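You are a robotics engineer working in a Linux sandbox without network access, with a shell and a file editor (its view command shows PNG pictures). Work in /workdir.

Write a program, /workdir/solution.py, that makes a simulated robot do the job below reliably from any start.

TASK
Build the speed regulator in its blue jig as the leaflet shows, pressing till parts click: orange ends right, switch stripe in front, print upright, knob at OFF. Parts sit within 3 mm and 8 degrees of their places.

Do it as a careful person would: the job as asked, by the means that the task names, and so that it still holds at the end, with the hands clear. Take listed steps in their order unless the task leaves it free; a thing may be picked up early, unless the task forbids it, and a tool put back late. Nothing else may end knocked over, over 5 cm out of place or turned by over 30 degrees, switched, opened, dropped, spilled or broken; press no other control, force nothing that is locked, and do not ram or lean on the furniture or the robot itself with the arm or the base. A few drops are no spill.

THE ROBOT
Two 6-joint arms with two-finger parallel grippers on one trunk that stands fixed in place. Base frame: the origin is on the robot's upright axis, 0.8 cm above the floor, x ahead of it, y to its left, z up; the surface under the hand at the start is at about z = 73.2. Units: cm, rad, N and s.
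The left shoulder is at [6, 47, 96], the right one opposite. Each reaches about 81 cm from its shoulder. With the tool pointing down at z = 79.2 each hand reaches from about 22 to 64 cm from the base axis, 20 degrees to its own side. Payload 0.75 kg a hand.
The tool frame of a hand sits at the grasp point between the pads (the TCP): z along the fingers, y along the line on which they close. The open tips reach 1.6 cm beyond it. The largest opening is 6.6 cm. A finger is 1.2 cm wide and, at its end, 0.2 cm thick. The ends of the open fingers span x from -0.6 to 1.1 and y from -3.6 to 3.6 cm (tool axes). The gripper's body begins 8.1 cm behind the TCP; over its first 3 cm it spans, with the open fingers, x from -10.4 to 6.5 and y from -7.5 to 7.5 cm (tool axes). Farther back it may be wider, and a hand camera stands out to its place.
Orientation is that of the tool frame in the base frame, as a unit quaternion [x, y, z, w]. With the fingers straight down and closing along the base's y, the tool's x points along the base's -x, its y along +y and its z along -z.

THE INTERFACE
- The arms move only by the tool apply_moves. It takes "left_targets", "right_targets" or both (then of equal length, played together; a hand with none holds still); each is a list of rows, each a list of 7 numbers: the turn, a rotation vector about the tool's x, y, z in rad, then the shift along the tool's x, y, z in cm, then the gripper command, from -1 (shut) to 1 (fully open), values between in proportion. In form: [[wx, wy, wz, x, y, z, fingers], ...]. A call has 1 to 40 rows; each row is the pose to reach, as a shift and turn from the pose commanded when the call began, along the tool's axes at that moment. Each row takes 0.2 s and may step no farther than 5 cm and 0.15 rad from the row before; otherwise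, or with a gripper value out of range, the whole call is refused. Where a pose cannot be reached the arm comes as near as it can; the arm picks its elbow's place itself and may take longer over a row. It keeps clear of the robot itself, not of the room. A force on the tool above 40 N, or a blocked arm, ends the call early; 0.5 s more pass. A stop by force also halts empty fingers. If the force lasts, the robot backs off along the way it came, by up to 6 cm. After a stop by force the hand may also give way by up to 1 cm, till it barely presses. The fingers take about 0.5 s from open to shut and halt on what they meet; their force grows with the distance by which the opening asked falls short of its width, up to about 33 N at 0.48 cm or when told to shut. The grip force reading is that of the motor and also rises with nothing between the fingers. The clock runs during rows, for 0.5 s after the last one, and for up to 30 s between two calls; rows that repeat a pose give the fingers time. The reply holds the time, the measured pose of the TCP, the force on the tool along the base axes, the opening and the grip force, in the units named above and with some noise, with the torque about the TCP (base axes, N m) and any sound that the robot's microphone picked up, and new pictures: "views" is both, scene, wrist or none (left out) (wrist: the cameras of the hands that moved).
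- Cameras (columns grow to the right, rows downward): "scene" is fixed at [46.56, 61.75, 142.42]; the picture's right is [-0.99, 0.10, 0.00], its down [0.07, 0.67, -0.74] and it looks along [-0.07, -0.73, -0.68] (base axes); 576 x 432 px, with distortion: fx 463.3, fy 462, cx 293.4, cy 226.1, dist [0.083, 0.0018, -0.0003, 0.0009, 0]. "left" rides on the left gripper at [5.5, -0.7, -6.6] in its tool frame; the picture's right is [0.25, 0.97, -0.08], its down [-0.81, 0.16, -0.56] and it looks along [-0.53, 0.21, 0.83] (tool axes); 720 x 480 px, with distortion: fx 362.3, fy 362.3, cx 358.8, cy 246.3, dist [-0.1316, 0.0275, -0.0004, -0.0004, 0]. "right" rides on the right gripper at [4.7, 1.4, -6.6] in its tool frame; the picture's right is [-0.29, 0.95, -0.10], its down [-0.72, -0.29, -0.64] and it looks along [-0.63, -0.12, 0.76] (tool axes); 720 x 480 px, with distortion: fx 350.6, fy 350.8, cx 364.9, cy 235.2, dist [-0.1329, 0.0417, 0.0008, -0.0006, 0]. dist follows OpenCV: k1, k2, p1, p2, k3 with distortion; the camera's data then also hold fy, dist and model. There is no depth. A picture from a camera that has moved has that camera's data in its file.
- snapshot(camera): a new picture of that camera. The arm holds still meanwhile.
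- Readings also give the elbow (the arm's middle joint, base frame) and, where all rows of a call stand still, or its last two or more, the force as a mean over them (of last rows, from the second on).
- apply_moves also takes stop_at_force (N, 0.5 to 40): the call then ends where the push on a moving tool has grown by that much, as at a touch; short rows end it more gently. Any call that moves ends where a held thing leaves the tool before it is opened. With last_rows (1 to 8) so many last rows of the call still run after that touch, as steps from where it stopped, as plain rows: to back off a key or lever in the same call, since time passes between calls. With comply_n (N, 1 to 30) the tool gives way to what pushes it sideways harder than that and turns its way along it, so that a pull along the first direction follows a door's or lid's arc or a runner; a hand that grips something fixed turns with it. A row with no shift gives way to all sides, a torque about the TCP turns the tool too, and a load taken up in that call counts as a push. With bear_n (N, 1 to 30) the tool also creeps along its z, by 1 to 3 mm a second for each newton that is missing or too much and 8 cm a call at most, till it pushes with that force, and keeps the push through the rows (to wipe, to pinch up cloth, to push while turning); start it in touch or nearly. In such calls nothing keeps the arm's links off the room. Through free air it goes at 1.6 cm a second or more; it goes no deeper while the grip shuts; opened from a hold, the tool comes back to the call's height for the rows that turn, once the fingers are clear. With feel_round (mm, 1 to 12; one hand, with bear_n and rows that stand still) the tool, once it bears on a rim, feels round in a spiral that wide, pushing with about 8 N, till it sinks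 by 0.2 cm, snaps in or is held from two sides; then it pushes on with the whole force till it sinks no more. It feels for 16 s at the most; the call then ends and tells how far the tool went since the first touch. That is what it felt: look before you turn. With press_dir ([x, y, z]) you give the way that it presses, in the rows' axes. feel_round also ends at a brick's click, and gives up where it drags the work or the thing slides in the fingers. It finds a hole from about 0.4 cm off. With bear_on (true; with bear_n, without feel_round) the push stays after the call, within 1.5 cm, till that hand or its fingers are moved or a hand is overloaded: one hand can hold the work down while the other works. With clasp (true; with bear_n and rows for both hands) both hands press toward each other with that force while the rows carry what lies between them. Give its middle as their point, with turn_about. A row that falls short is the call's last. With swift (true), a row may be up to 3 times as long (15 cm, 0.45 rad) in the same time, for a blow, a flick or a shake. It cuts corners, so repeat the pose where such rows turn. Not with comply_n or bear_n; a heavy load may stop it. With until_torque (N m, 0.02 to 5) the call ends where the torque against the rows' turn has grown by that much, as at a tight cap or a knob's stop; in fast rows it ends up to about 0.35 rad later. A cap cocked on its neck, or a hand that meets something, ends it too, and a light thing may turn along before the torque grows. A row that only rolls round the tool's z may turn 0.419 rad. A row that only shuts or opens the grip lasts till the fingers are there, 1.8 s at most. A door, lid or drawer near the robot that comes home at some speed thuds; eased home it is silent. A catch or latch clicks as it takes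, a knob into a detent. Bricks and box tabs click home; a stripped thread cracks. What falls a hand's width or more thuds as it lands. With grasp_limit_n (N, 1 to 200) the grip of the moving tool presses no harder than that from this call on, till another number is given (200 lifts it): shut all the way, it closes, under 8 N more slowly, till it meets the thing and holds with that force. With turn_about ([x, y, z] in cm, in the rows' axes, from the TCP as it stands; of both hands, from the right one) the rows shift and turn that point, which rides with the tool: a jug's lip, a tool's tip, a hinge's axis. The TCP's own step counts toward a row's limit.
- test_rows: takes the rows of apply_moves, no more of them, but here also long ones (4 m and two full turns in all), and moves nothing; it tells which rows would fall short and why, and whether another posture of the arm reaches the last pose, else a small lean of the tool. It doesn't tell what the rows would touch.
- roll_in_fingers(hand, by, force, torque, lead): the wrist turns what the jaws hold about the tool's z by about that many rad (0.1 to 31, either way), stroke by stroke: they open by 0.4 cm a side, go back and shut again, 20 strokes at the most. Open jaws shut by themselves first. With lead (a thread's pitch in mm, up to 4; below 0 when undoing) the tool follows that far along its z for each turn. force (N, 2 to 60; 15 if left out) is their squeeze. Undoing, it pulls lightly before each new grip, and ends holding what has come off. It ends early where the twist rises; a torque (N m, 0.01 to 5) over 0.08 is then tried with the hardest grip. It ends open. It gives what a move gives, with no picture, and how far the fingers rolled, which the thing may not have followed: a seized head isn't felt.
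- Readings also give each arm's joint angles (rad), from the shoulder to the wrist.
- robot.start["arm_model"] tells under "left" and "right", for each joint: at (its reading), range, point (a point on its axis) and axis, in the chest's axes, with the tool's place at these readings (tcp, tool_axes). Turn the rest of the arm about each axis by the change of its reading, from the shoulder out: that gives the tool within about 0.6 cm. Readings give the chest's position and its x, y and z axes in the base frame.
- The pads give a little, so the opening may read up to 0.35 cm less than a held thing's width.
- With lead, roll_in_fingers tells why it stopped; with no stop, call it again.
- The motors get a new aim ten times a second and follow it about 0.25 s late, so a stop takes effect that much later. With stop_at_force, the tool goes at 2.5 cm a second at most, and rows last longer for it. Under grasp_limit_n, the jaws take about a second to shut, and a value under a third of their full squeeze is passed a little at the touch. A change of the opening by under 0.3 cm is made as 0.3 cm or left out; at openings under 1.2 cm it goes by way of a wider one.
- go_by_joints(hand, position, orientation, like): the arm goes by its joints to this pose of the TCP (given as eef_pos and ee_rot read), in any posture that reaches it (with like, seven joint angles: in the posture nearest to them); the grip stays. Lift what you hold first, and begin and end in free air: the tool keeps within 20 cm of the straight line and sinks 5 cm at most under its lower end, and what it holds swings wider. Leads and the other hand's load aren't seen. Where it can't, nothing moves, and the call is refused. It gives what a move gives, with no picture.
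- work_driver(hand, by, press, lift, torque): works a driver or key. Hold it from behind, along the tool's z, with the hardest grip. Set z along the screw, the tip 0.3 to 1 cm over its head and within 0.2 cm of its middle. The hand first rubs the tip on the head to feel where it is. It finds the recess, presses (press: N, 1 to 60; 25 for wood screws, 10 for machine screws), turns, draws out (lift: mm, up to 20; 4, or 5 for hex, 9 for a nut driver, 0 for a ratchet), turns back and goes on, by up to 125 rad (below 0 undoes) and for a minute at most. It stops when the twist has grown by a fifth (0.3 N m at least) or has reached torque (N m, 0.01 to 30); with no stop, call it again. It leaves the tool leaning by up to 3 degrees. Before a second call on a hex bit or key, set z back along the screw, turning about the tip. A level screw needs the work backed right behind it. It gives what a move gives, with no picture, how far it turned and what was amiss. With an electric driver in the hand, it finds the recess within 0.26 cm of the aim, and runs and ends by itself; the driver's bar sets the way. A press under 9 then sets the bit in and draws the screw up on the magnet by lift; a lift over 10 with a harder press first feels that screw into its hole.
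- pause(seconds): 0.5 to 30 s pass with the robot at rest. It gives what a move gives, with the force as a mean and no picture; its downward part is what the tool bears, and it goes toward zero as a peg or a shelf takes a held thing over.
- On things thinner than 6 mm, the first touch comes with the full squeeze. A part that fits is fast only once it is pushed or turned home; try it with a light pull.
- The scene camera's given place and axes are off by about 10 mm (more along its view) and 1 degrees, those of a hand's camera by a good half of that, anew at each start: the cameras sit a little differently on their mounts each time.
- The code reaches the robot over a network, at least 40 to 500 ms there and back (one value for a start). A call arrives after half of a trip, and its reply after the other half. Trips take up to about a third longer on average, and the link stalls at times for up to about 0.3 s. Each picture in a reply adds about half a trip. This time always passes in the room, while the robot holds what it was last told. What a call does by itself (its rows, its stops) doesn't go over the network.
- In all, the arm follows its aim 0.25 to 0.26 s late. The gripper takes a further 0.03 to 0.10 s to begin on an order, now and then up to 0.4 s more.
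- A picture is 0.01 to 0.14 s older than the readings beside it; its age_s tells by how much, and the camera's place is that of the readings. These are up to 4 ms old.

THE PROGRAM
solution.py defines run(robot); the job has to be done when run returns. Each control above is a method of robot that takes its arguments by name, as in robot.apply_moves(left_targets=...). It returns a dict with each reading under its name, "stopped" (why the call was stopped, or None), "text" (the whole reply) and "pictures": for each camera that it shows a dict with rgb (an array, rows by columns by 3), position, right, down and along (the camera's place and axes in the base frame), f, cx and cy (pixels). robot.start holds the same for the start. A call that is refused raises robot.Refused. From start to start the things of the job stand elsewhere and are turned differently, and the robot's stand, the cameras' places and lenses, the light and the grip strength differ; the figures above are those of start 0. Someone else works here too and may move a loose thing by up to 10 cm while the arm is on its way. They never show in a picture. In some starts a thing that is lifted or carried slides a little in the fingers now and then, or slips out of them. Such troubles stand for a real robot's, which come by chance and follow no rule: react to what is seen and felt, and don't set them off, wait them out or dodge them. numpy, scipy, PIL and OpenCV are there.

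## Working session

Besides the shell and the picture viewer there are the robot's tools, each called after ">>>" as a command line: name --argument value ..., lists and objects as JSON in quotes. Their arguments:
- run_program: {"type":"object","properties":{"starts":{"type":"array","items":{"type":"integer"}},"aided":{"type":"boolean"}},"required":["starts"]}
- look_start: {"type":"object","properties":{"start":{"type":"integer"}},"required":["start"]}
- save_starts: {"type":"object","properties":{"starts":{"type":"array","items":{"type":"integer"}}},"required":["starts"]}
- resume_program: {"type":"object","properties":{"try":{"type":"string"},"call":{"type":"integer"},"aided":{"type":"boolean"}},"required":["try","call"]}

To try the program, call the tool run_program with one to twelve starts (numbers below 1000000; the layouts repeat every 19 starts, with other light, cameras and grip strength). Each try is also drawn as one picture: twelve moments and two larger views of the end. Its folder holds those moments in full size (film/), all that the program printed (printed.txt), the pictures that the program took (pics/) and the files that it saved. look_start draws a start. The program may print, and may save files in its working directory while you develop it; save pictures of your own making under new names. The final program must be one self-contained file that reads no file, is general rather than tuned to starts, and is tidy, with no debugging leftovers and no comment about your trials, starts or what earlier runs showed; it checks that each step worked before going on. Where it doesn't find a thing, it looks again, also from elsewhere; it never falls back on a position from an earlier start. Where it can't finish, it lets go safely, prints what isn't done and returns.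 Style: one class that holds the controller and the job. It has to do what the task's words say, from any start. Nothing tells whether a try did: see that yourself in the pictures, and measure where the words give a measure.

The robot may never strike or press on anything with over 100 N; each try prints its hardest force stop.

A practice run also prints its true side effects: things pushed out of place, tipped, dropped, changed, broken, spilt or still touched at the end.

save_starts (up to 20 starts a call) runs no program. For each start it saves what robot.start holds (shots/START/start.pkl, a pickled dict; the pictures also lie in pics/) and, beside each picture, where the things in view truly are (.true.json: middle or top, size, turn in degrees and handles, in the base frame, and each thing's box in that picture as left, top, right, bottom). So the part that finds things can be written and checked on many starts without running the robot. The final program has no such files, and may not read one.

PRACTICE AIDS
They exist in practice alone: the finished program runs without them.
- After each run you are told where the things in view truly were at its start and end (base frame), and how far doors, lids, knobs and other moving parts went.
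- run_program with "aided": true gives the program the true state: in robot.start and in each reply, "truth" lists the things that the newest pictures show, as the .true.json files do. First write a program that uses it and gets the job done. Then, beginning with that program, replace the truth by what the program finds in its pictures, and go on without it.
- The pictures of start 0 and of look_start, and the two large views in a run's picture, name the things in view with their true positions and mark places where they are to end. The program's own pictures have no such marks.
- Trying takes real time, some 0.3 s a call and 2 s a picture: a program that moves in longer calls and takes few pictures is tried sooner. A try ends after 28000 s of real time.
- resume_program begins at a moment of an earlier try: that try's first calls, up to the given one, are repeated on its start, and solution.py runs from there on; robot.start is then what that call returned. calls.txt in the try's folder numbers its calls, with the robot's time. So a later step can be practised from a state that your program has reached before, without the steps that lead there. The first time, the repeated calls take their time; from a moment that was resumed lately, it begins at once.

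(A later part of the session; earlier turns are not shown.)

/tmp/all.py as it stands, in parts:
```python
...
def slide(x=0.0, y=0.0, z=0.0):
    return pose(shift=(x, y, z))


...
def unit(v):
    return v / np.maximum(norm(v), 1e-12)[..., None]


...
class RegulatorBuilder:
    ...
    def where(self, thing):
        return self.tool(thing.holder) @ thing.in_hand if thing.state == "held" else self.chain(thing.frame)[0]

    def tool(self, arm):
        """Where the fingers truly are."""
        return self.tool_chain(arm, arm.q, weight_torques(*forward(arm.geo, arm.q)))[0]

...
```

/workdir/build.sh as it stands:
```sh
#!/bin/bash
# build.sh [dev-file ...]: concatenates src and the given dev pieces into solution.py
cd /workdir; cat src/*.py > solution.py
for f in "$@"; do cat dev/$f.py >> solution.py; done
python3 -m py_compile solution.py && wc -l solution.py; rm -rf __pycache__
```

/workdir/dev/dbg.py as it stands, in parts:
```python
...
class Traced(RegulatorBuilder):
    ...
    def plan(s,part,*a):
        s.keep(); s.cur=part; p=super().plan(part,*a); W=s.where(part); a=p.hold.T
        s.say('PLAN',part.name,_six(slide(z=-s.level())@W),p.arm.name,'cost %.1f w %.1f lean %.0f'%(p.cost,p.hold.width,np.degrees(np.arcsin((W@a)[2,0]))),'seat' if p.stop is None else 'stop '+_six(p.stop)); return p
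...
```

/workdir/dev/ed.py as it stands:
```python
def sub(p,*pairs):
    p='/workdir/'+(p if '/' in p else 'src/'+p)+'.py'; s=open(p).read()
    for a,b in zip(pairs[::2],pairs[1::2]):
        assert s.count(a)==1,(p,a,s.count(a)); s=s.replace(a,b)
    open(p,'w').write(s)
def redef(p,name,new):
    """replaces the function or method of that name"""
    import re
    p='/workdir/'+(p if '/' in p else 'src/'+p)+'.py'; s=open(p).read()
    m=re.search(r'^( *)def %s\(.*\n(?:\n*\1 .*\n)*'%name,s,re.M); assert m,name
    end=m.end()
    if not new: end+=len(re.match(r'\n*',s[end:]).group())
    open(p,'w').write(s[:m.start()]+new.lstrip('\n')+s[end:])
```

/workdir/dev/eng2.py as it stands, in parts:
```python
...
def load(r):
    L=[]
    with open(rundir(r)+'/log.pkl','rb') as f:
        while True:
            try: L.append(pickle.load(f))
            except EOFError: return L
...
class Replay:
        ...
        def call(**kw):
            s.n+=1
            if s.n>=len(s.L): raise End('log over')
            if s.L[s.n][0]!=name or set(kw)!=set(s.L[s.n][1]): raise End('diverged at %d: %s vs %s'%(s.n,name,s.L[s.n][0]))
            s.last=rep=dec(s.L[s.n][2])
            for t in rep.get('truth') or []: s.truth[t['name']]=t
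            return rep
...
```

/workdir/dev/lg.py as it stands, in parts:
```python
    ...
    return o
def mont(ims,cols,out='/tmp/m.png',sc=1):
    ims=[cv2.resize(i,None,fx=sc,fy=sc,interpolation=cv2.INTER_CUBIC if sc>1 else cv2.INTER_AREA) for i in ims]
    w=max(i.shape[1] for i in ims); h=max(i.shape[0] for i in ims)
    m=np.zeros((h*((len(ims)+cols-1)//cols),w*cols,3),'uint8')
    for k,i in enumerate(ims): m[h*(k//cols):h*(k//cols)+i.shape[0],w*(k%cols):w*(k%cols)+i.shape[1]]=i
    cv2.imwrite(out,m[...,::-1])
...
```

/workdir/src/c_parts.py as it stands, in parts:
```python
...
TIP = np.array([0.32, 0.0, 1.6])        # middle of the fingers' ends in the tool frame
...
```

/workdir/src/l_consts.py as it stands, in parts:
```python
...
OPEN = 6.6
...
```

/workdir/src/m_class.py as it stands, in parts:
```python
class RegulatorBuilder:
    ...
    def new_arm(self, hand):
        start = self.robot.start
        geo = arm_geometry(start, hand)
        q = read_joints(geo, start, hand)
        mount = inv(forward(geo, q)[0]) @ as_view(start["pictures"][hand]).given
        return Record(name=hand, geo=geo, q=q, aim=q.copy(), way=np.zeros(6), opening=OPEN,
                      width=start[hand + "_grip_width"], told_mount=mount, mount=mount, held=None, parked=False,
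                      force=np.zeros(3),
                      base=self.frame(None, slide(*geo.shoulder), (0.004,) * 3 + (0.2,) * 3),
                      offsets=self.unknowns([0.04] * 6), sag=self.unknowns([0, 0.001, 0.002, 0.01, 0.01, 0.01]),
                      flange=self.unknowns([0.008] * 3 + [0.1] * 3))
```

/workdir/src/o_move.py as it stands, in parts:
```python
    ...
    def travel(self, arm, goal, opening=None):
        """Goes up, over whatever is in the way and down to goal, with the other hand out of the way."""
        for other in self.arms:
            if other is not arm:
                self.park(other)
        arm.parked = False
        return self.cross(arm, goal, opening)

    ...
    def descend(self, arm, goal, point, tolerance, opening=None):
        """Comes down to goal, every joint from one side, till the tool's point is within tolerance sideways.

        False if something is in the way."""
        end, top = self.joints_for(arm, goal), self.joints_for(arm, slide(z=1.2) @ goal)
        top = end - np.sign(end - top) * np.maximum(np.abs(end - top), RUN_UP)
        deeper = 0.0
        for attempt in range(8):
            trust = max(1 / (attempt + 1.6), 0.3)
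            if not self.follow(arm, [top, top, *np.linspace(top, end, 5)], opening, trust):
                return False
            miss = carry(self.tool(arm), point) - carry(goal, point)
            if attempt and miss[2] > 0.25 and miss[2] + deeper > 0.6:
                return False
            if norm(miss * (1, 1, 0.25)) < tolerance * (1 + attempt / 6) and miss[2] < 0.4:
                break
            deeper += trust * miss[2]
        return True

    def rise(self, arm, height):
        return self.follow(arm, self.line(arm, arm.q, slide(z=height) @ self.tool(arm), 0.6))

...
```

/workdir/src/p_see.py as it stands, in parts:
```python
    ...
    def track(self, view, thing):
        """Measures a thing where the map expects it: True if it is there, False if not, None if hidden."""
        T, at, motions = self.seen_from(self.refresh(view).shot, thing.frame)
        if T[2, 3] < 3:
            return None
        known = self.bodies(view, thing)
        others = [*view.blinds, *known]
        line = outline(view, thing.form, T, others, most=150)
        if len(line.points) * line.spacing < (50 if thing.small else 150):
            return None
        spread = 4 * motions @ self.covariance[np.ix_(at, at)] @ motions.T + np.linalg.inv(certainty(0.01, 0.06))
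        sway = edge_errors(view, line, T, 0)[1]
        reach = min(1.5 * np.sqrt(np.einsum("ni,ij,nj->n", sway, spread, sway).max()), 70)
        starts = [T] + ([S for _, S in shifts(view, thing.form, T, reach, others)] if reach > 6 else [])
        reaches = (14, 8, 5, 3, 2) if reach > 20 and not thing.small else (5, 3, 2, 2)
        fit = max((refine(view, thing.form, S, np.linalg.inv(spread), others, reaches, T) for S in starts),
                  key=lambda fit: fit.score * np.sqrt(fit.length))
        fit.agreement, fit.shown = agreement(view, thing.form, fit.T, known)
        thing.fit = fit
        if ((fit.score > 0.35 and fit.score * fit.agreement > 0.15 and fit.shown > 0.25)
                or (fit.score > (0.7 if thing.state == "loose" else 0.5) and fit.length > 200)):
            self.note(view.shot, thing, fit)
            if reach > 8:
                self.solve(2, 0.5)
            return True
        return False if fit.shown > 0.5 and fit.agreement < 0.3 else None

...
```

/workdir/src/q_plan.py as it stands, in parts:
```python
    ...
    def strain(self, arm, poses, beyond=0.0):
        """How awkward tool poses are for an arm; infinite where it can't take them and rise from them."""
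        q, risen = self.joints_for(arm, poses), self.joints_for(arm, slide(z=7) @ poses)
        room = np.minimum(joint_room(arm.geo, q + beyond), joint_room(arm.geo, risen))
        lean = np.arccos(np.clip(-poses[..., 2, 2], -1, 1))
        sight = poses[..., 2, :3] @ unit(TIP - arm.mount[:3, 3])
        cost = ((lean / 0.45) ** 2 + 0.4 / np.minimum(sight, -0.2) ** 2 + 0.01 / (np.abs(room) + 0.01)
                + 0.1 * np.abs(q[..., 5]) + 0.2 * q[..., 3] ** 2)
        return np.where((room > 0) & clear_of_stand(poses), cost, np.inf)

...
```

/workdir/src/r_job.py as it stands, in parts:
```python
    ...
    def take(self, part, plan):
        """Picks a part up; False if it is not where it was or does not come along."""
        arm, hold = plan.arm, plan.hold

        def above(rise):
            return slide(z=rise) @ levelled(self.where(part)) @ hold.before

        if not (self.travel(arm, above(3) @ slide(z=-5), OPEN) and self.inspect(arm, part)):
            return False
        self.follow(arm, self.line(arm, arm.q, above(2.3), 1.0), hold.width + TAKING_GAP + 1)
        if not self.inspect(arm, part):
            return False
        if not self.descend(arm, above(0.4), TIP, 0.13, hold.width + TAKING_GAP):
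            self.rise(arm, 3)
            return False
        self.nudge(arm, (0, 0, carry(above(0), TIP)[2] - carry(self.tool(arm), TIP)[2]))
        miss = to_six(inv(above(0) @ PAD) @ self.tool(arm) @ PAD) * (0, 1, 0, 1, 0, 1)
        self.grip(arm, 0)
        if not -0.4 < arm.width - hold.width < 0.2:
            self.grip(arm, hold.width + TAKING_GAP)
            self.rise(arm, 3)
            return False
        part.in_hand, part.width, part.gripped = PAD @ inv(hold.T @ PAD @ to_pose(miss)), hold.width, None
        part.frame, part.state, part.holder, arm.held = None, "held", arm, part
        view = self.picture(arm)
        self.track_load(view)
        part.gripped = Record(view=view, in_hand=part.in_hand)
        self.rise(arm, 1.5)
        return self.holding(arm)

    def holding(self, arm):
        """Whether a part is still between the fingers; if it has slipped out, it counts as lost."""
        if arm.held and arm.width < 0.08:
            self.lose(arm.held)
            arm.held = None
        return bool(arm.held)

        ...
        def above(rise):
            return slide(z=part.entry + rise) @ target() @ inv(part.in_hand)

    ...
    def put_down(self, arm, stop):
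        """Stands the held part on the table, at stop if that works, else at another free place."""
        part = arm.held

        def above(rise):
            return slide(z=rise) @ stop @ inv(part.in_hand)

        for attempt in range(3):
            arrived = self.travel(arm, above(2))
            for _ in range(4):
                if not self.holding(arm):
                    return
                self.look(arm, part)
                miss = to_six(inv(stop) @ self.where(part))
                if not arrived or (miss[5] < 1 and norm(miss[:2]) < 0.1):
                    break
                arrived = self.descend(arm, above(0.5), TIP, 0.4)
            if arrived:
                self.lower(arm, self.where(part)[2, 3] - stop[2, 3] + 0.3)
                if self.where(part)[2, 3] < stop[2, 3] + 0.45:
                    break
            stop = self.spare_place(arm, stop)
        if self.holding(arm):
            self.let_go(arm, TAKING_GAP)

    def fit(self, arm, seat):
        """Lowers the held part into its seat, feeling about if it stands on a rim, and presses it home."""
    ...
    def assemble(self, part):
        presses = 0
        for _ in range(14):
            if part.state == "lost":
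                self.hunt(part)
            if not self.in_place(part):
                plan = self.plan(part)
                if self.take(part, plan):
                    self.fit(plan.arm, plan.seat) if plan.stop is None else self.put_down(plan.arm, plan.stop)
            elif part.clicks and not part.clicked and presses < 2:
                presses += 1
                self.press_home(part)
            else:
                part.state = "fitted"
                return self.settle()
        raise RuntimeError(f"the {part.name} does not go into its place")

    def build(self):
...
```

```bash
cd /workdir && for r in 4 6 13; do echo == $r; grep -E 'SLID|DROP|BLOCK| press|CHECK|PUSH|PLAN| find|stopped|pop' runs/023_start$r/trace.txt | cut -c1-150; done
```

```text
== 4
22 PLAN backplate [-.0 -.0 -59.9][40.38 18.82 -.00] left cost 5.6 w 5.6 lean 28 seat
54   press False 14/-.05 16/-.03 [.5 -.5 -.1][-.00 .07 .05] [1 1 16]
59  CHECK backplate None False [1.3 .1 -.1][.05 .06 .06]
59 PLAN board [-.1 .0 -92.0][60.97 22.53 1.21] left cost 7.6 w 1.0 lean 8 stop [.0 .0 -30.0][31.94 2.50 73.21]
79 PLAN board [-.5 -.8 -30.0][32.27 2.20 .27] right cost 4.7 w 2.2 lean 31 seat
100   press False 9/-.02 20/-.03 [.1 .0 .5][-.11 .05 -.03] [-13 -10 12]
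105  CHECK board None False [-.3 -.0 .4][-.06 .04 -.02]
105 PLAN yellow capacitor [-.0 -.0 54.2][48.96 -8.68 .00] right cost 5.2 w 2.0 lean -0 stop [.0 .0 90.0][28.06 2.50 73.21]
126 PLAN yellow capacitor [-.0 -.5 90.1][28.29 2.57 -.11] left cost 2.8 w 2.0 lean 20 seat
151   press True 9/-.12 [-.0 -.2 .0][-.02 .03 .03] [-1 -0 9]
156  CHECK yellow capacitor None True [.4 .8 -.4][.12 .02 .02]
156 PLAN red capacitor [-.0 -.0 84.2][66.37 -16.86 -.00] right cost 7.8 w 0.9 lean 28 stop [.0 .0 -120.0][30.60 2.50 73.21]
178 PLAN red capacitor [.5 .0 -119.9][30.92 2.81 -.04] left cost 3.5 w 2.0 lean 24 seat
192   SLID 0.72 [.3 -2.3 -.5][-.00 -.04 -.28] -> [.1 -.1 -.1][-.05 -.02 -.02] [-2.1 -2.1 .7]
194   SLID 0.90 [.0 .7 .1][-.01 -.00 -.40] -> [-.0 .0 .1][.01 -.00 -.01] [-2.1 -2.8 .6]
196   SLID 0.92 [.1 1.0 .2][-.03 .01 -.41] -> [-.0 .0 .0][-.00 .00 .00] [-2.1 -2.8 .6]
201 PLAN red capacitor [-.4 -.4 30.2][43.38 7.28 .34] left cost 3.6 w 2.0 lean 24 seat
220   press True 14/-.10 [.1 .3 .1][-.08 -.03 .02] [-7 4 12]
225  CHECK red capacitor None True [1.0 -3.0 .1][.05 -.07 .09]
225 PLAN blue capacitor [-.0 .0 60.3][33.24 -11.93 .00] right cost 9.7 w 2.0 lean 4 stop [.0 .0 30.0][28.14 2.50 73.18]
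245 PLAN blue capacitor [.1 -.2 30.2][28.29 2.59 -.10] left cost 17.1 w 2.0 lean -48 seat
268   press True 19/-.02 23/-.09 [.0 -.1 -.1][-.08 -.09 .01] [-9 6 20]
273  CHECK blue capacitor None True [.3 .2 -.5][-.08 -.02 -.02]
273 PLAN switch [-.0 -.0 -100.3][52.13 -26.93 -.00] right cost 6.9 w 2.0 lean 4 stop [.0 .0 -150.0][28.41 .00 73.18]
296 PLAN switch [.5 .1 -150.3][28.48 .07 -.03] left cost 4.4 w 2.0 lean 32 seat
308   SLID 0.66 [1.8 2.4 -.4][-.05 .05 -.28] -> [1.0 1.3 -.1][-.07 .07 -.06] [-2.8 -2.1 .5]
310   SLID 0.56 [-.1 .5 .2][.06 -.07 -.33] -> [-.4 -.3 .2][.02 -.02 .01] [-2.8 -2.1 .6]
312   SLID 0.54 [.6 1.5 -.4][.00 -.02 -.29] -> [.0 .2 -.1][-.02 .00 -.01] [-2.8 -2.1 .6]
317 PLAN switch [.1 -.5 -119.9][43.88 4.77 .26] left cost 4.4 w 2.0 lean 32 seat
338   press True 12/-.02 20/-.03 21/-.11 [.3 -.1 -.2][-.06 -.01 -.03] [-4 1 21]
343  CHECK switch None True [.5 .6 -.4][-.06 -.10 .00]
343 PLAN cover [.1 .0 -96.2][56.01 -12.78 .00] right cost 6.7 w 5.6 lean 8 stop [.0 .0 -150.0][35.41 2.50 73.17]
364 PLAN cover [-.2 .1 -150.1][35.45 2.38 .00] left cost 4.1 w 5.6 lean 28 seat
386   press False 12/-.00 17/-.01 [.5 -.6 .2][.10 .14 .28] [-1 2 16]
388   press True 20/-.00 26/-.09 [.4 -.5 .1][.03 .08 .18] [-6 4 24]
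393  CHECK cover None True [-.1 -.3 .1][.03 .06 .16]
393 PLAN knob [-.0 .1 -62.3][41.26 -11.59 -.00] left cost 3.6 w 2.8 lean 28 seat
426   press True 9/-.02 18/-.04 22/-.12 [.1 .2 -.2][-.15 .02 .05] [-1 -1 22]
431  CHECK knob None True [-.3 -1.4 -.2][-.06 .00 .03]
== 6
22 PLAN backplate [-.0 -.0 -63.7][41.76 25.54 .00] left cost 4.8 w 5.6 lean 32 seat
47   press False 12/-.04 13/-.04 18/-.04 [.2 .0 -.1][.05 .09 .17] [-4 5 17]
52  CHECK backplate None False [.4 -.1 -.0][.05 .06 .03]
52 PLAN board [-.0 .0 -100.4][60.96 20.77 1.21] left cost 6.3 w 1.0 lean 8 stop [.0 .0 -30.0][31.94 2.50 74.49]
72 PLAN board [-.1 -.2 -30.0][31.95 2.47 -.08] right cost 3.3 w 2.2 lean 24 seat
102   press False 7/-.63 9/-.63 12/-.64 14/-.64 21/-.65 [-.3 -.1 -.0][.04 -.11 -.09] [5 5 19]
107  CHECK board None False [-.7 .3 .2][-.05 -.08 -.03]
107 PLAN yellow capacitor [-.0 -.0 57.1][40.11 -11.15 .00] right cost 4.9 w 2.0 lean 4 stop [.0 .0 90.0][28.06 2.50 74.42]
128 PLAN yellow capacitor [.6 -.5 90.0][28.27 2.64 -.04] left cost 2.5 w 2.0 lean 17 seat
159   press True 12/-.14 [.2 -.4 .1][.02 .12 -.03] [-2 2 12]
159   press True  [.2 -.4 .1][.02 .12 -.03] [-2 2 12]
164  CHECK yellow capacitor None True [.2 -.4 .1][.02 .11 -.03]
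164 PLAN red capacitor [-.0 .0 121.0][43.13 -16.12 -.00] right cost 5.5 w 0.9 lean 4 stop [.0 .0 150.0][28.10 2.50 74.41]
184 PLAN red capacitor [.1 -.4 150.0][28.08 2.62 -.03] left cost 3.1 w 2.0 lean 20 seat
215   press True 17/-.01 21/-.03 20/-.11 [.3 -.3 -.1][.04 .13 .11] [-0 -2 20]
220  CHECK red capacitor None True [.3 -.3 -.2][.03 .13 .11]
220 PLAN blue capacitor [-.0 .0 60.9][36.00 -9.72 .00] right cost 7.9 w 2.0 lean 4 stop [.0 .0 30.0][28.14 .00 74.42]
241 PLAN blue capacitor [-.1 .0 29.9][28.13 -.03 .00] left cost 5.5 w 2.0 lean 36 seat
269   press False 13/-.04 17/-.05 [-.3 .4 -.1][-.14 -.13 .28] [-10 8 10]
270   press True 19/-.11 [-.3 .5 -.0][-.09 -.07 .18] [-3 3 19]
275  CHECK blue capacitor None True [-.4 .6 -.1][-.03 -.05 .15]
275 PLAN switch [-.0 -.0 -68.2][43.10 -28.20 -.00] right cost 6.1 w 2.0 lean 40 seat
290   descend x3 BLOCKED [.25 .11 .37]
300 PLAN switch [-.6 -.8 179.6][43.71 2.47 -.04] left cost 6.1 w 2.0 lean -0 stop [.0 .0 150.0][38.41 25.00 74.42]
316   SLID 0.52 [-.3 1.9 .3][-.06 -.01 -.15] -> [-.1 .7 .1][.03 .00 -.02] [.0 -4.2 .8]
321 PLAN switch [-1.0 .3 150.5][38.33 24.94 .11] left cost 3.7 w 2.0 lean 27 seat
339   press True 14/-.12 [-.1 .0 -.0][-.00 .03 .01] [-7 4 12]
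344  CHECK switch None True [-1.6 -.7 -.4][.02 -.07 .04]
344 PLAN cover [.0 -.0 -74.7][54.03 -15.62 .00] right cost 5.6 w 5.6 lean 40 seat
358   descend x2 BLOCKED [.26 .18 .42]
368 PLAN cover [-.3 4.6 -60.1][37.94 .17 .12] left cost 3.4 w 5.6 lean 24 seat
386   press True 14/-.13 [-.0 -.6 -.1][.07 .08 .09] [-2 4 14]
386   press True  [-.0 -.6 -.1][.07 .08 .09] [-2 4 14]
391  CHECK cover None True [-.2 -.1 -.3][.02 .02 .11]
391 PLAN knob [.0 -.0 -100.1][66.69 -31.18 .00] right cost 3.1 w 2.8 lean 24 seat
408   SLID 0.79 [-.5 .0 3.3][-.04 .01 -.11] -> [-.1 .1 3.2][-.04 .03 -.01] [-2.1 -2.8 .7]
411   SLID 0.82 [-.4 -.5 1.7][-.04 .03 -.36] -> [.4 -.1 1.5][-.05 .08 -.03] [1.4 -4.2 .4]
413   SLID 0.80 [-.7 -.5 .2][.00 -.05 -.33] -> [.0 -.0 .0][.00 .00 -.00] [1.4 -4.2 .4]
417 PLAN knob [.5 .2 -119.8][43.68 2.73 .41] left cost 2.2 w 2.8 lean 16 seat
441   press True 12/-.00 15/-.11 [.3 -.3 -.3][.06 .07 -.03] [2 -2 15]
446  CHECK knob None True [-1.0 .0 -.9][.08 .02 -.04]
== 13
22 PLAN backplate [5.9 4.5 -84.7][59.87 22.84 .99] left cost 4.2 w 5.6 lean 24 seat
42   press False 5/-.67 8/-.67 18/-.68 [.3 .3 -.1][.03 -.03 .20] [5 -4 16]
47  CHECK backplate None False [.0 -.2 -.0][.04 .04 .01]
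47 PLAN board [.0 -.0 101.3][54.93 -21.44 .00] right cost 2.7 w 2.2 lean 16 seat
80   press False 13/-.02 11/-.03 14/-.03 17/-.04 [.2 .8 .1][-.08 .06 -.01] [-5 -5 16]
85  CHECK board None False [-.6 -.1 .0][-.06 .03 -.01]
85 PLAN yellow capacitor [-.0 .0 99.4][35.94 -.13 .00] left cost 2.6 w 2.0 lean 16 seat
103   press True 9/-.13 [-.1 .3 -.2][-.16 -.01 -.04] [1 0 9]
108  CHECK yellow capacitor None True [-.3 .9 -.4][-.02 -.02 -.04]
108 PLAN red capacitor [-.0 -.0 56.1][37.31 -24.26 .00] right cost 5.6 w 2.0 lean 4 stop [.0 .0 90.0][28.10 2.50 74.43]
128 PLAN red capacitor [.4 -.2 89.8][28.11 2.49 -.01] left cost 3.2 w 2.0 lean 20 seat
152   press True 13/-.02 18/-.12 [.0 -.1 -.1][.06 -.07 -.10] [-3 2 18]
157  CHECK red capacitor None True [.1 -.3 -.4][.03 -.06 -.11]
157 PLAN blue capacitor [-.0 .0 49.5][39.01 -7.01 -.00] right cost 4.6 w 2.0 lean -24 seat
166   SLID 0.22 [-.0 -.0 -.0][.06 .01 .03] -> [.0 .0 .0][.00 .00 .00] 
182   press True 10/-.01 17/-.03 23/-.09 26/-.10 33/-.17 [-.4 -.2 .4][.03 -.07 -.20] [8 8 31]
187  CHECK blue capacitor None True [-.5 -.0 -.4][.10 -.04 -.10]
187 PLAN switch [.0 -.0 -107.5][47.68 -25.76 -.00] right cost 4.1 w 2.0 lean 28 seat
211   press True 14/-.02 20/-.12 [-.1 .2 -.0][-.08 .01 .05] [-7 -4 18]
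216  CHECK switch None True [1.3 1.0 .8][-.08 .06 .07]
216 PLAN cover [-.0 -.0 81.9][44.27 22.30 .00] left cost 3.5 w 5.6 lean 28 seat
238   press True 14/-.03 17/-.14 [-.1 -.2 -.1][.07 -.02 .07] [-8 8 12]
238   press True  [-.1 -.2 -.1][.07 -.02 .07] [-8 8 12]
243  CHECK cover None True [-.1 .1 -.0][.04 -.04 .11]
243 PLAN knob [.0 .0 -116.0][42.42 -30.47 .00] right cost 3.2 w 2.8 lean 24 seat
287   press False 11/-.05 14/-.06 16/-.07 [.3 .7 -.0][-.12 .09 .07] [-4 -2 15]
288   press True 25/-.13 [.3 .6 .3][-.10 .07 -.06] [5 5 24]
293  CHECK knob None True [-.8 .7 -.4][-.12 .03 -.08]
```

View /workdir/runs/023_start13/film.png

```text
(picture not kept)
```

```bash
cd /workdir && cat dev/eng2.py; cat dev/rep.py; ls runs/023_start18/pics | sed -n '20,32p'
```

```text
import sys,pickle,json,time,glob,os
for f in sorted(glob.glob('/workdir/src/*.py')): pass
exec(compile(''.join(open(f).read() for f in sorted(glob.glob('/workdir/src/*.py'))),'/tmp/all.py','exec'))
open('/tmp/all.py','w').write(''.join(open(f).read() for f in sorted(glob.glob('/workdir/src/*.py'))))
from lg import mont
cv2.setNumThreads(1)
np.set_printoptions(precision=3,suppress=True,linewidth=170)
def rundir(r): return sorted(glob.glob('/workdir/runs/'+(r if '_' in r else '*_start'+r)))[-1]
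def load(r):
    L=[]
    with open(rundir(r)+'/log.pkl','rb') as f:
        while True:
            try: L.append(pickle.load(f))
            except EOFError: return L
def dec(rep):
    r=dict(rep); r['pictures']={h:dict(c,rgb=cv2.imdecode(c['rgb'],1)) for h,c in rep['pictures'].items()}; return r
class End(BaseException): pass
class Replay:
    class Refused(Exception): pass
    def __init__(s,r,upto=None):
        s.L=load(r)[:upto]; s.n=0; s.start=s.last=dec(s.L[0][2]); s.truth={t['name']:t for t in s.start.get('truth') or []}
    def __getattr__(s,name):
        def call(**kw):
            s.n+=1
            if s.n>=len(s.L): raise End('log over')
            if s.L[s.n][0]!=name or set(kw)!=set(s.L[s.n][1]): raise End('diverged at %d: %s vs %s'%(s.n,name,s.L[s.n][0]))
            s.last=rep=dec(s.L[s.n][2])
            for t in rep.get('truth') or []: s.truth[t['name']]=t
            return rep
        return call
def draw(v,items,sc=2,box=None,others=(),pad=12):
    pts=[]
    for k,(form,T) in enumerate(items):
        l=outline(v,form,T,list(others)+[i for j,i in enumerate(items) if j!=k],spacing=3,most=3000); pts.append(pixels(v,rays_to(carry(T,l.points))))
    P=np.vstack(pts)
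    if box is None:
        lo=np.maximum(P.min(0)-pad,0).astype(int); hi=np.minimum(P.max(0)+pad,v.size).astype(int)
    else: lo,hi=np.array(box[:2]),np.array(box[2:])
    if sc>20: sc=sc/max(hi-lo)
    im=cv2.resize(np.float32(v.rgb[lo[1]:hi[1],lo[0]:hi[0]]),None,fx=sc,fy=sc,interpolation=cv2.INTER_CUBIC)
    im=np.ascontiguousarray((255*(im.clip(0,255)/255)**.75).astype('uint8'))
    for k,P in enumerate(pts):
        for p in P: cv2.circle(im,tuple(int(x) for x in ((p-lo+.5)*sc-.5)*16),14,[(255,0,255),(255,255,0),(0,255,255),(255,0,0)][k%4],-1,cv2.LINE_AA,4)
    return im
KINDS={k.name:k for k in (JIG,*PARTS)}
_L={}
def logof(r):
    if r not in _L: _L.clear(); _L[r]=load(r)
    return _L[r]
def tracks(r): return pickle.load(open('/tmp/tr_%s.pkl'%r,'rb'))
def tview(r,t):
    v=as_view(dec(logof(r)[t['n']][2])['pictures'][t['hand']]); v.camera=t['camera']; v.up=v.camera[2,:3]
    v.blinds=[(fingers(t['width']),inv(t['mount']))]; v.known=[(KINDS[n].form,T) for n,T in t['others'].items() if T[2,3]>1]
    return v
def bundle(make,par,free,obs,iters=6,sig=0.3,reaches=(3,2),verbose=True):
    """obs: list of Record(view,T,prior,anchor,others,arg). Fits shape parameters."""
    p0=dict(par)
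    for it in range(iters):
        H=np.eye(len(free))/sig**2; g=H@np.array([par[k]-p0[k] for k in free]); cache={}
        for o in obs:
            key=getattr(o,'arg',None)
            if key not in cache:
                mk=(lambda p:make(Record(**p))) if key is None else (lambda p:make(Record(**p),key))
                cache[key]=(mk(par),[mk({**par,k:par[k]+1e-4}) for k in free])
            form,dforms=cache[key]
            f=refine(o.view,form,o.T,o.prior,o.others,reaches,o.anchor); o.T=f.T; o.fit=f
            if f.score<0.35: continue
            l=f.line; err,J=edge_errors(o.view,l,f.T,f.targets); w=f.weights
            def pts(s): E=s.edges[l.edge]; return s.corners[E[:,1]]*(1-l.back[:,None])+s.corners[E[:,0]]*l.back[:,None]+s.rounding[l.edge,None]*l.bend
            b0=pts(form); K=np.array([((pts(s)-b0)/1e-4*J[:,3:]).sum(1) for s in dforms]).T
            A=np.linalg.inv(J.T@(w[:,None]*J)+o.prior); Bm=K.T@(w[:,None]*J)
            H+=K.T@(w[:,None]*K)-Bm@A@Bm.T; g+=K.T@(w*err)-Bm@A@(J.T@(w*err)+o.prior@to_six(inv(o.anchor)@f.T))
        d=-np.linalg.solve(H,g)
        for k,x in zip(free,d): par[k]=float(par[k]+x)
    sd=np.sqrt(np.diag(np.linalg.inv(H)))
    if verbose:
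        print(' '.join('%s=%.3f(%.3f)'%(k,par[k],s) for k,s in zip(free,sd))); print('scores',np.round([o.fit.score for o in obs],2))
    return par
"""Replays a run with the code that made it; keeps every track call in /tmp/tr_RUN.pkl"""
import sys,os,pickle
from eng2 import Replay,End,rundir
r=sys.argv[1]; ns={}
os.chdir('/tmp')
src=open(rundir(r)+'/solution.py').read()
exec(compile(src,rundir(r)+'/solution.py','exec'),ns)
R=Replay(r); b=ns['Traced'](R); out=[]; b.keeping=False
pic=b.picture
def picture(arm):
    v=pic(arm); v.n=R.n; return v
b.picture=picture
def hook(view,thing,T0,res):
    f=getattr(thing,'fit',None)
    if f: out.append(dict(n=view.n,hand=view.shot.arm.name,name=thing.name,state=thing.state,T0=T0,T=f.T,res=res,score=f.score,mount=view.shot.arm.mount,width=view.shot.arm.width,camera=view.camera,level=b.level(),
        others={t.name:ns['inv'](view.camera)@b.where(t) for t in b.things.values() if t.state!='lost' and t is not thing}))
b.hook=hook
try: b.build()
except (End,Exception) as e: print(repr(e))
pickle.dump(out,open('/tmp/tr_%s.pkl'%r,'wb')); print(len(out))
021_right.png
023_right.json
023_right.png
026_right.json
026_right.png
028_right.json
028_right.png
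033_left.json
033_left.png
036_left.json
036_left.png
044_left.json
044_left.png
```

```bash
cd /workdir && cat dev/lg.py | grep -A14 'def mont'; cat > dev/pm.py <<'EOF'
"""pm.py RUN call... : montage of the program's pictures -> /tmp/m.png"""
import sys,glob,cv2,numpy as np
d=sorted(glob.glob('/workdir/runs/'+(sys.argv[1] if '_' in sys.argv[1] else '*_start'+sys.argv[1])))[-1]
ims=[]
for c in sys.argv[2:]:
    for f in sorted(glob.glob(d+'/pics/%03d_*.png'%int(c))):
        im=cv2.imread(f); im=cv2.resize(im,(600,400)); im=(255*(im/255)**.8).astype('uint8'); cv2.putText(im,f.split('/')[-1],(5,18),0,.6,(0,255,255),2); ims.append(im)
if len(ims)%2: ims.append(0*ims[0])
cv2.imwrite('/tmp/m.png',np.vstack([np.hstack(ims[i:i+2]) for i in range(0,len(ims),2)]))
EOF
python3 dev/pm.py 023_start18 77 79 81 84
```

```text
def mont(ims,cols,out='/tmp/m.png',sc=1):
    ims=[cv2.resize(i,None,fx=sc,fy=sc,interpolation=cv2.INTER_CUBIC if sc>1 else cv2.INTER_AREA) for i in ims]
    w=max(i.shape[1] for i in ims); h=max(i.shape[0] for i in ims)
    m=np.zeros((h*((len(ims)+cols-1)//cols),w*cols,3),'uint8')
    for k,i in enumerate(ims): m[h*(k//cols):h*(k//cols)+i.shape[0],w*(k%cols):w*(k%cols)+i.shape[1]]=i
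    cv2.imwrite(out,m[...,::-1])
def proj(c,P):
    P=np.array(P,float)-c['position']; x,y,w=P@c['right'],P@c['down'],P@c['along']; x=x/w;y=y/w; r=x*x+y*y; k=1+c['dist'][0]*r+c['dist'][1]*r*r
    return np.stack([c['f']*x*k+c['cx'],c['fy']*y*k+c['cy']],-1)
def crop(c,uv,w,h=None):
    h=h or w
    return cv2.getRectSubPix(c['rgb'],(w,h),(float(round(uv[0]))+.5,float(round(uv[1]))+.5))
def tr(c,n):
    for t in c['rep']['truth']:
        if n in t['name']: return tTraceback (most recent call last):
  File "/workdir/dev/pm.py", line 9, in <module>
    cv2.imwrite('/tmp/m.png',np.vstack([np.hstack(ims[i:i+2]) for i in range(0,len(ims),2)]))
                             ~~~~~~~~~^^^^^^^^^^^^^^^^^^^^^^^^^^^^^^^^^^^^^^^^^^^^^^^^^^^^^^
    return _nx.concatenate(arrs, 0, dtype=dtype, casting=casting)
           ~~~~~~~~~~~~~~~^^^^^^^^^^^^^^^^^^^^^^^^^^^^^^^^^^^^^^^
ValueError: need at least one array to concatenate
```

View /tmp/m.png

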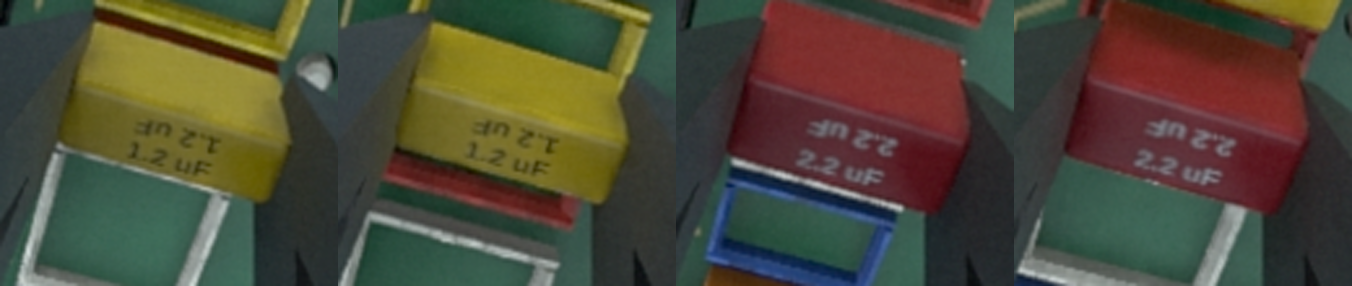

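```bash
cd /workdir && sed -i "s/%int(c))/%(int(c)-1))/" dev/pm.py && python3 dev/pm.py 023_start18 77 79 81 84
```

```text
(no output)
```

View /tmp/m.png

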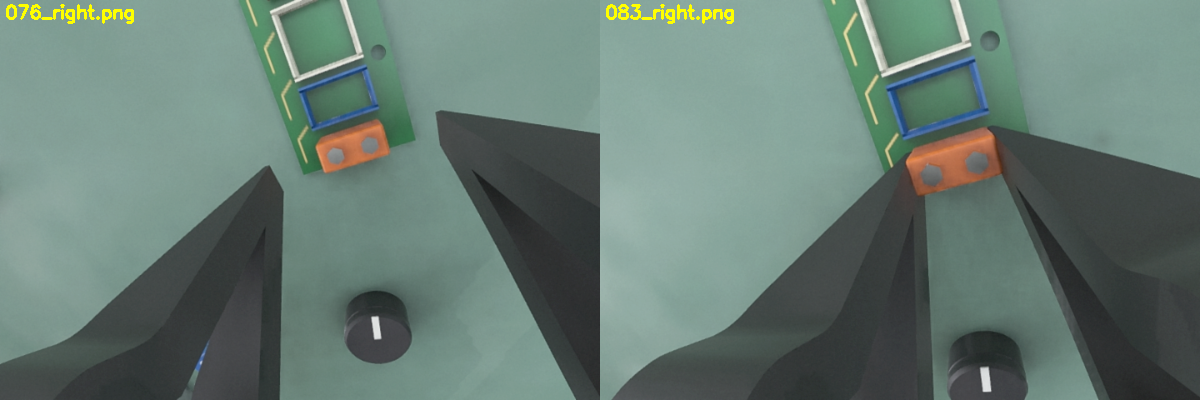

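```bash
cd /workdir && cat > dev/pm.py <<'EOF'
"""pm.py RUN call... : montage of the program's pictures -> /tmp/m.png"""
import sys,glob,cv2,pickle,numpy as np
d=sorted(glob.glob('/workdir/runs/'+(sys.argv[1] if '_' in sys.argv[1] else '*_start'+sys.argv[1])))[-1]
ims=[]; want=[int(c) for c in sys.argv[2:]]
with open(d+'/log.pkl','rb') as f:
    for n in range(max(want)+1):
        r=pickle.load(f)[2]
        if n in want:
            for h,c in r['pictures'].items():
                im=cv2.resize(cv2.imdecode(c['rgb'],1)[...,::-1],(540,360)); im=(255*(im/255)**.8).astype('uint8'); cv2.putText(im,'%d %s'%(n,h),(5,18),0,.6,(0,255,255),2); ims.append(im)
if len(ims)%2: ims.append(0*ims[0])
cv2.imwrite('/tmp/m.png',np.vstack([np.hstack(ims[i:i+2]) for i in range(0,len(ims),2)]))
EOF
python3 dev/pm.py 023_start18 77 79 81 84; cat runs/023_start18/calls.txt | sed -n '74,82p' | cut -c1-150
```

```text
74 194.7 s apply_moves
75 203.9 s apply_moves
76 207.3 s apply_moves
77 207.9 s snapshot
78 211.1 s apply_moves
79 211.6 s snapshot
80 220.5 s apply_moves
81 221.0 s snapshot
82 227.7 s apply_moves
```

View /tmp/m.png

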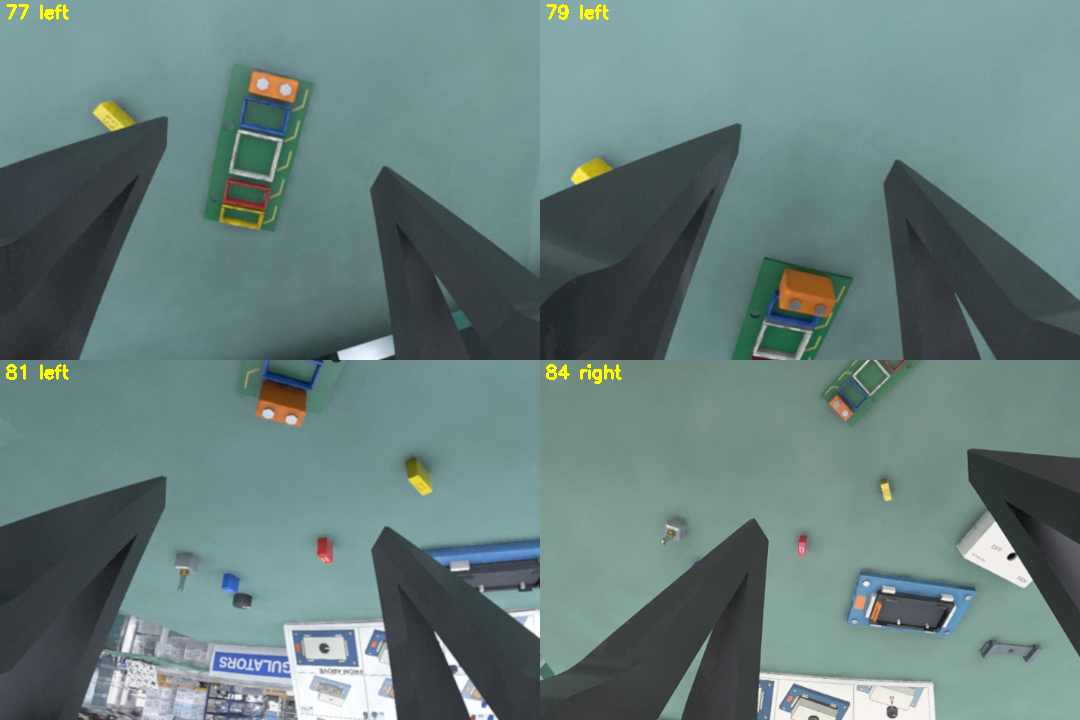

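```bash
cd /workdir && export OMP_NUM_THREADS=1 OPENBLAS_NUM_THREADS=1; cat dev/cmdd.py; cd dev; python3 cmdd.py 023_start6 right 285 291; python3 cmdd.py 023_start6 right 354 359; grep -E '^(28[4-9]|29[0-9]) ' ../runs/023_start6/trace.txt | cut -c1-140
```

```text
"""true commanded pose (by integrating rows) vs joints"""
from eng2 import *
def series(r,hand):
    L=logof(r); st=L[0][2]; geo=arm_geometry(st,hand)
    C=forward(geo,read_joints(geo,st,hand))[0]
    for n,(name,kw,rep) in enumerate(L):
        if name=='apply_moves' and hand+'_targets' in kw:
            rows=kw[hand+'_targets']; path=[C@to_pose(np.array(x)) for x in rows]; C=path[-1]; q=read_joints(geo,rep,hand)
            if rep['stopped']: C=forward(geo,q)[0]
            yield n,geo,path,C,q,rep
if __name__=='__main__':
    r,hand=sys.argv[1:3]; R=list(map(int,sys.argv[3:]))
    for n,geo,path,C,q,rep in series(r,hand):
        if any(a<=n<=b for a,b in zip(R[::2],R[1::2])):
            print(n,len(path),'t%.1f'%rep['time_s'],'q',q.round(2),'aim-q',((backward(geo,C)-q)*1e3).round().astype(int),'d',(C[:3,3]-forward(geo,q)[0][:3,3]).round(2),'F',np.round(rep[hand+'_force']).astype(int),[l for l in rep['text'].split('\n') if not l.startswith(('left','right','chest','time','stops so'))])
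285 4 t536.0 q [0.15 0.67 1.77 0.78 1.06 0.83] aim-q [ -4 -33   8 -16   1  14] d [ 0.25 -0.32  1.05] F [ 3  1 -4] []
286 21 t540.8 q [0.68 1.1  0.78 0.62 0.89 2.  ] aim-q [ -2   2   7  11  -9 -17] d [ 0.01 -0.04 -0.29] F [-4 -2  2] []
288 8 t544.0 q [0.66 1.12 0.75 0.65 0.89 1.94] aim-q [ -2   4   2   8  -8 -10] d [ 0.1  -0.04 -0.24] F [-5 -4  0] []
289 8 t546.2 q [0.67 1.13 0.74 0.65 0.9  1.96] aim-q [ -3  -6  21  13 -17 -19] d [ 0.08 -0.16 -0.19] F [-6 -6  2] []
290 8 t548.4 q [0.67 1.12 0.75 0.66 0.89 1.94] aim-q [-1  2 11  3 -8 -3] d [-0.04 -0.18 -0.47] F [2 0 1] []
291 40 t557.3 q [ 0.92  1.03  0.68 -0.13  1.15 -0.01] aim-q [  1 -55  35   4 -22 -12] d [0.05 0.32 2.41] F [ 6  8 -1] []
354 4 t680.1 q [0.35 1.   1.06 0.75 1.17 1.3 ] aim-q [ -3 -47  20  -2  -7  -2] d [ 0.46 -0.06  2.01] F [ 7  2 -4] []
355 18 t684.4 q [0.67 1.08 0.8  0.65 0.88 1.97] aim-q [  1  -2  13  14 -13 -15] d [-0.12  0.09 -0.15] F [-6 -4  0] []
357 8 t687.2 q [0.67 1.11 0.77 0.67 0.87 1.95] aim-q [ -2   1   9  11 -13 -11] d [ 0.09 -0.05 -0.25] F [-4 -2  1] []
358 8 t689.4 q [0.67 1.11 0.78 0.67 0.86 1.95] aim-q [-3  4  7  9 -3 -8] d [-0.02 -0.16 -0.42] F [-1  0  0] []
359 16 t693.3 q [0.74 0.91 1.23 0.81 1.03 1.33] aim-q [ 2  4  0 11 -5 -5] d [-0.11  0.2  -0.15] F [-3 -4  2] []
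284   load 0.54 [-.2 .5 -.1][-.03 .01 .03] -> [-.0 .3 -.0][-.03 .00 .01] 
287   load [.0 .0 .9]
287   .track jig True 0.86 0.36 0.20 [.0 .0 -.1][.02 -.00 -.02]
287   .track backpl True 0.67 0.47 0.17 [.4 .0 -.1][.07 .06 .03]
287   .track board True 0.65 0.06 0.34 [-.2 .1 1.3][.08 .03 .00]
290   descend x3 BLOCKED [.25 .11 .37]
293   load [.0 .0 .9]
293   .track jig True 0.48 0.76 0.26 [-.0 .1 -.0][.01 .01 -.03]
293   .track backpl True 0.87 0.75 0.12 [.4 .0 -.1][.01 .02 .04]
294   descend x1  [.15 -.12 -.01]
295   load [.0 .0 .9]
295   track jig None 0.38 0.75 0.20 [-.1 .0 .1][-.01 .00 -.04]
295   .track backpl True 0.83 0.74 0.07 [.6 -.0 -.1][.00 -.00 .02]
296     nudge z 0.16 [.08 .03 -.33] F [-2 -6 2] w 1.87
297     nudge z -0.04 [.05 .05 -.20] F [-2 -3 2] w 1.87
299     grip z 0.06  F [0 2 -1] w 3.39
```

```bash
cd /workdir && cat > /tmp/e.py <<'EOF'
import sys; sys.path.append('/workdir/dev')
from ed import *
sub('o_move','miss[2] + deeper > 0.6','miss[2] + deeper > 1')
sub('m_class','force=np.zeros(3),','force=np.zeros(3), setbacks=[],')
sub('q_plan','''        return np.where((room > 0) &''','''        for T in arm.setbacks:
            cost = cost + 2 * np.exp(-np.square((poses - T) * (1.5, 1.5, 1.5, 0.4)).sum((-2, -1)))
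        return np.where((room > 0) &''')
sub('p_see','''                or (fit.score > (0.7 if thing.state == "loose" else 0.5) and fit.length > 200)):''',
'''                or (fit.score > (0.7 if thing.state == "loose" and fit.agreement < 0.5 else 0.5) and fit.length > 200)):''')
sub('r_job','''        if not (self.travel(arm, above(3) @ slide(z=-5), OPEN) and''','''        back = slide(*5 * unit(arm.mount[:3, 3] - TIP))
        if not (self.travel(arm, above(3) @ back, OPEN) and''',
'''                if self.take(part, plan):
                    self.fit(plan.arm, plan.seat) if plan.stop is None else self.put_down(plan.arm, plan.stop)
''','''                T = self.where(part) @ plan.hold.before
                if not self.take(part, plan):
                    plan.arm.setbacks.append(T)
                elif plan.stop is None:
                    self.fit(plan.arm, plan.seat)
                else:
                    self.put_down(plan.arm, plan.stop)
''','''            self.rise(arm, 1.5)
        if self.holding(arm):
            self.put_down''','''            arm.setbacks.append(self.tool(arm))
            self.rise(arm, 1.5)
        if self.holding(arm):
            self.put_down''','''                part.state = "fitted"
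''','''                part.state = "fitted"
                for arm in self.arms:
                    arm.setbacks = []
''','''                if self.where(part)[2, 3] < stop[2, 3] + 0.45:
                    break''','''                high = self.where(part)[2, 3] - stop[2, 3]
                if high < 0.9:
                    part.in_hand = part.in_hand @ slide(z=-high)
                    break''','''arrived = self.descend(arm, above(0.5), TIP, 0.4)''','''arrived = self.descend(arm, above(0.8), TIP, 0.4)''','(miss[5] < 1 and','(miss[5] < 1.3 and')
EOF
python3 /tmp/e.py; ./build.sh rec dbg
cat > dev/sm.sh <<'EOF'
#!/bin/bash
# sm.sh RUNPREFIX: one-line-per-event summary of troubles
for d in /workdir/runs/$1_*; do echo "== $(basename $d) $(tail -1 $d/printed.txt | cut -c1-90)"; awk '/PLAN/{p=$3} /SLID|DROP|BLOCK|PUSH| find|stopped|pop|thud|lost/{ if($2=="SLID"&&last==p"SLID") next; last=p $2; print p": "substr($0,1,125)} /PLAN/{last=""}' $d/trace.txt | head -${2:-12}; done
EOF
chmod +x dev/sm.sh
```

```text
1779 solution.py
```

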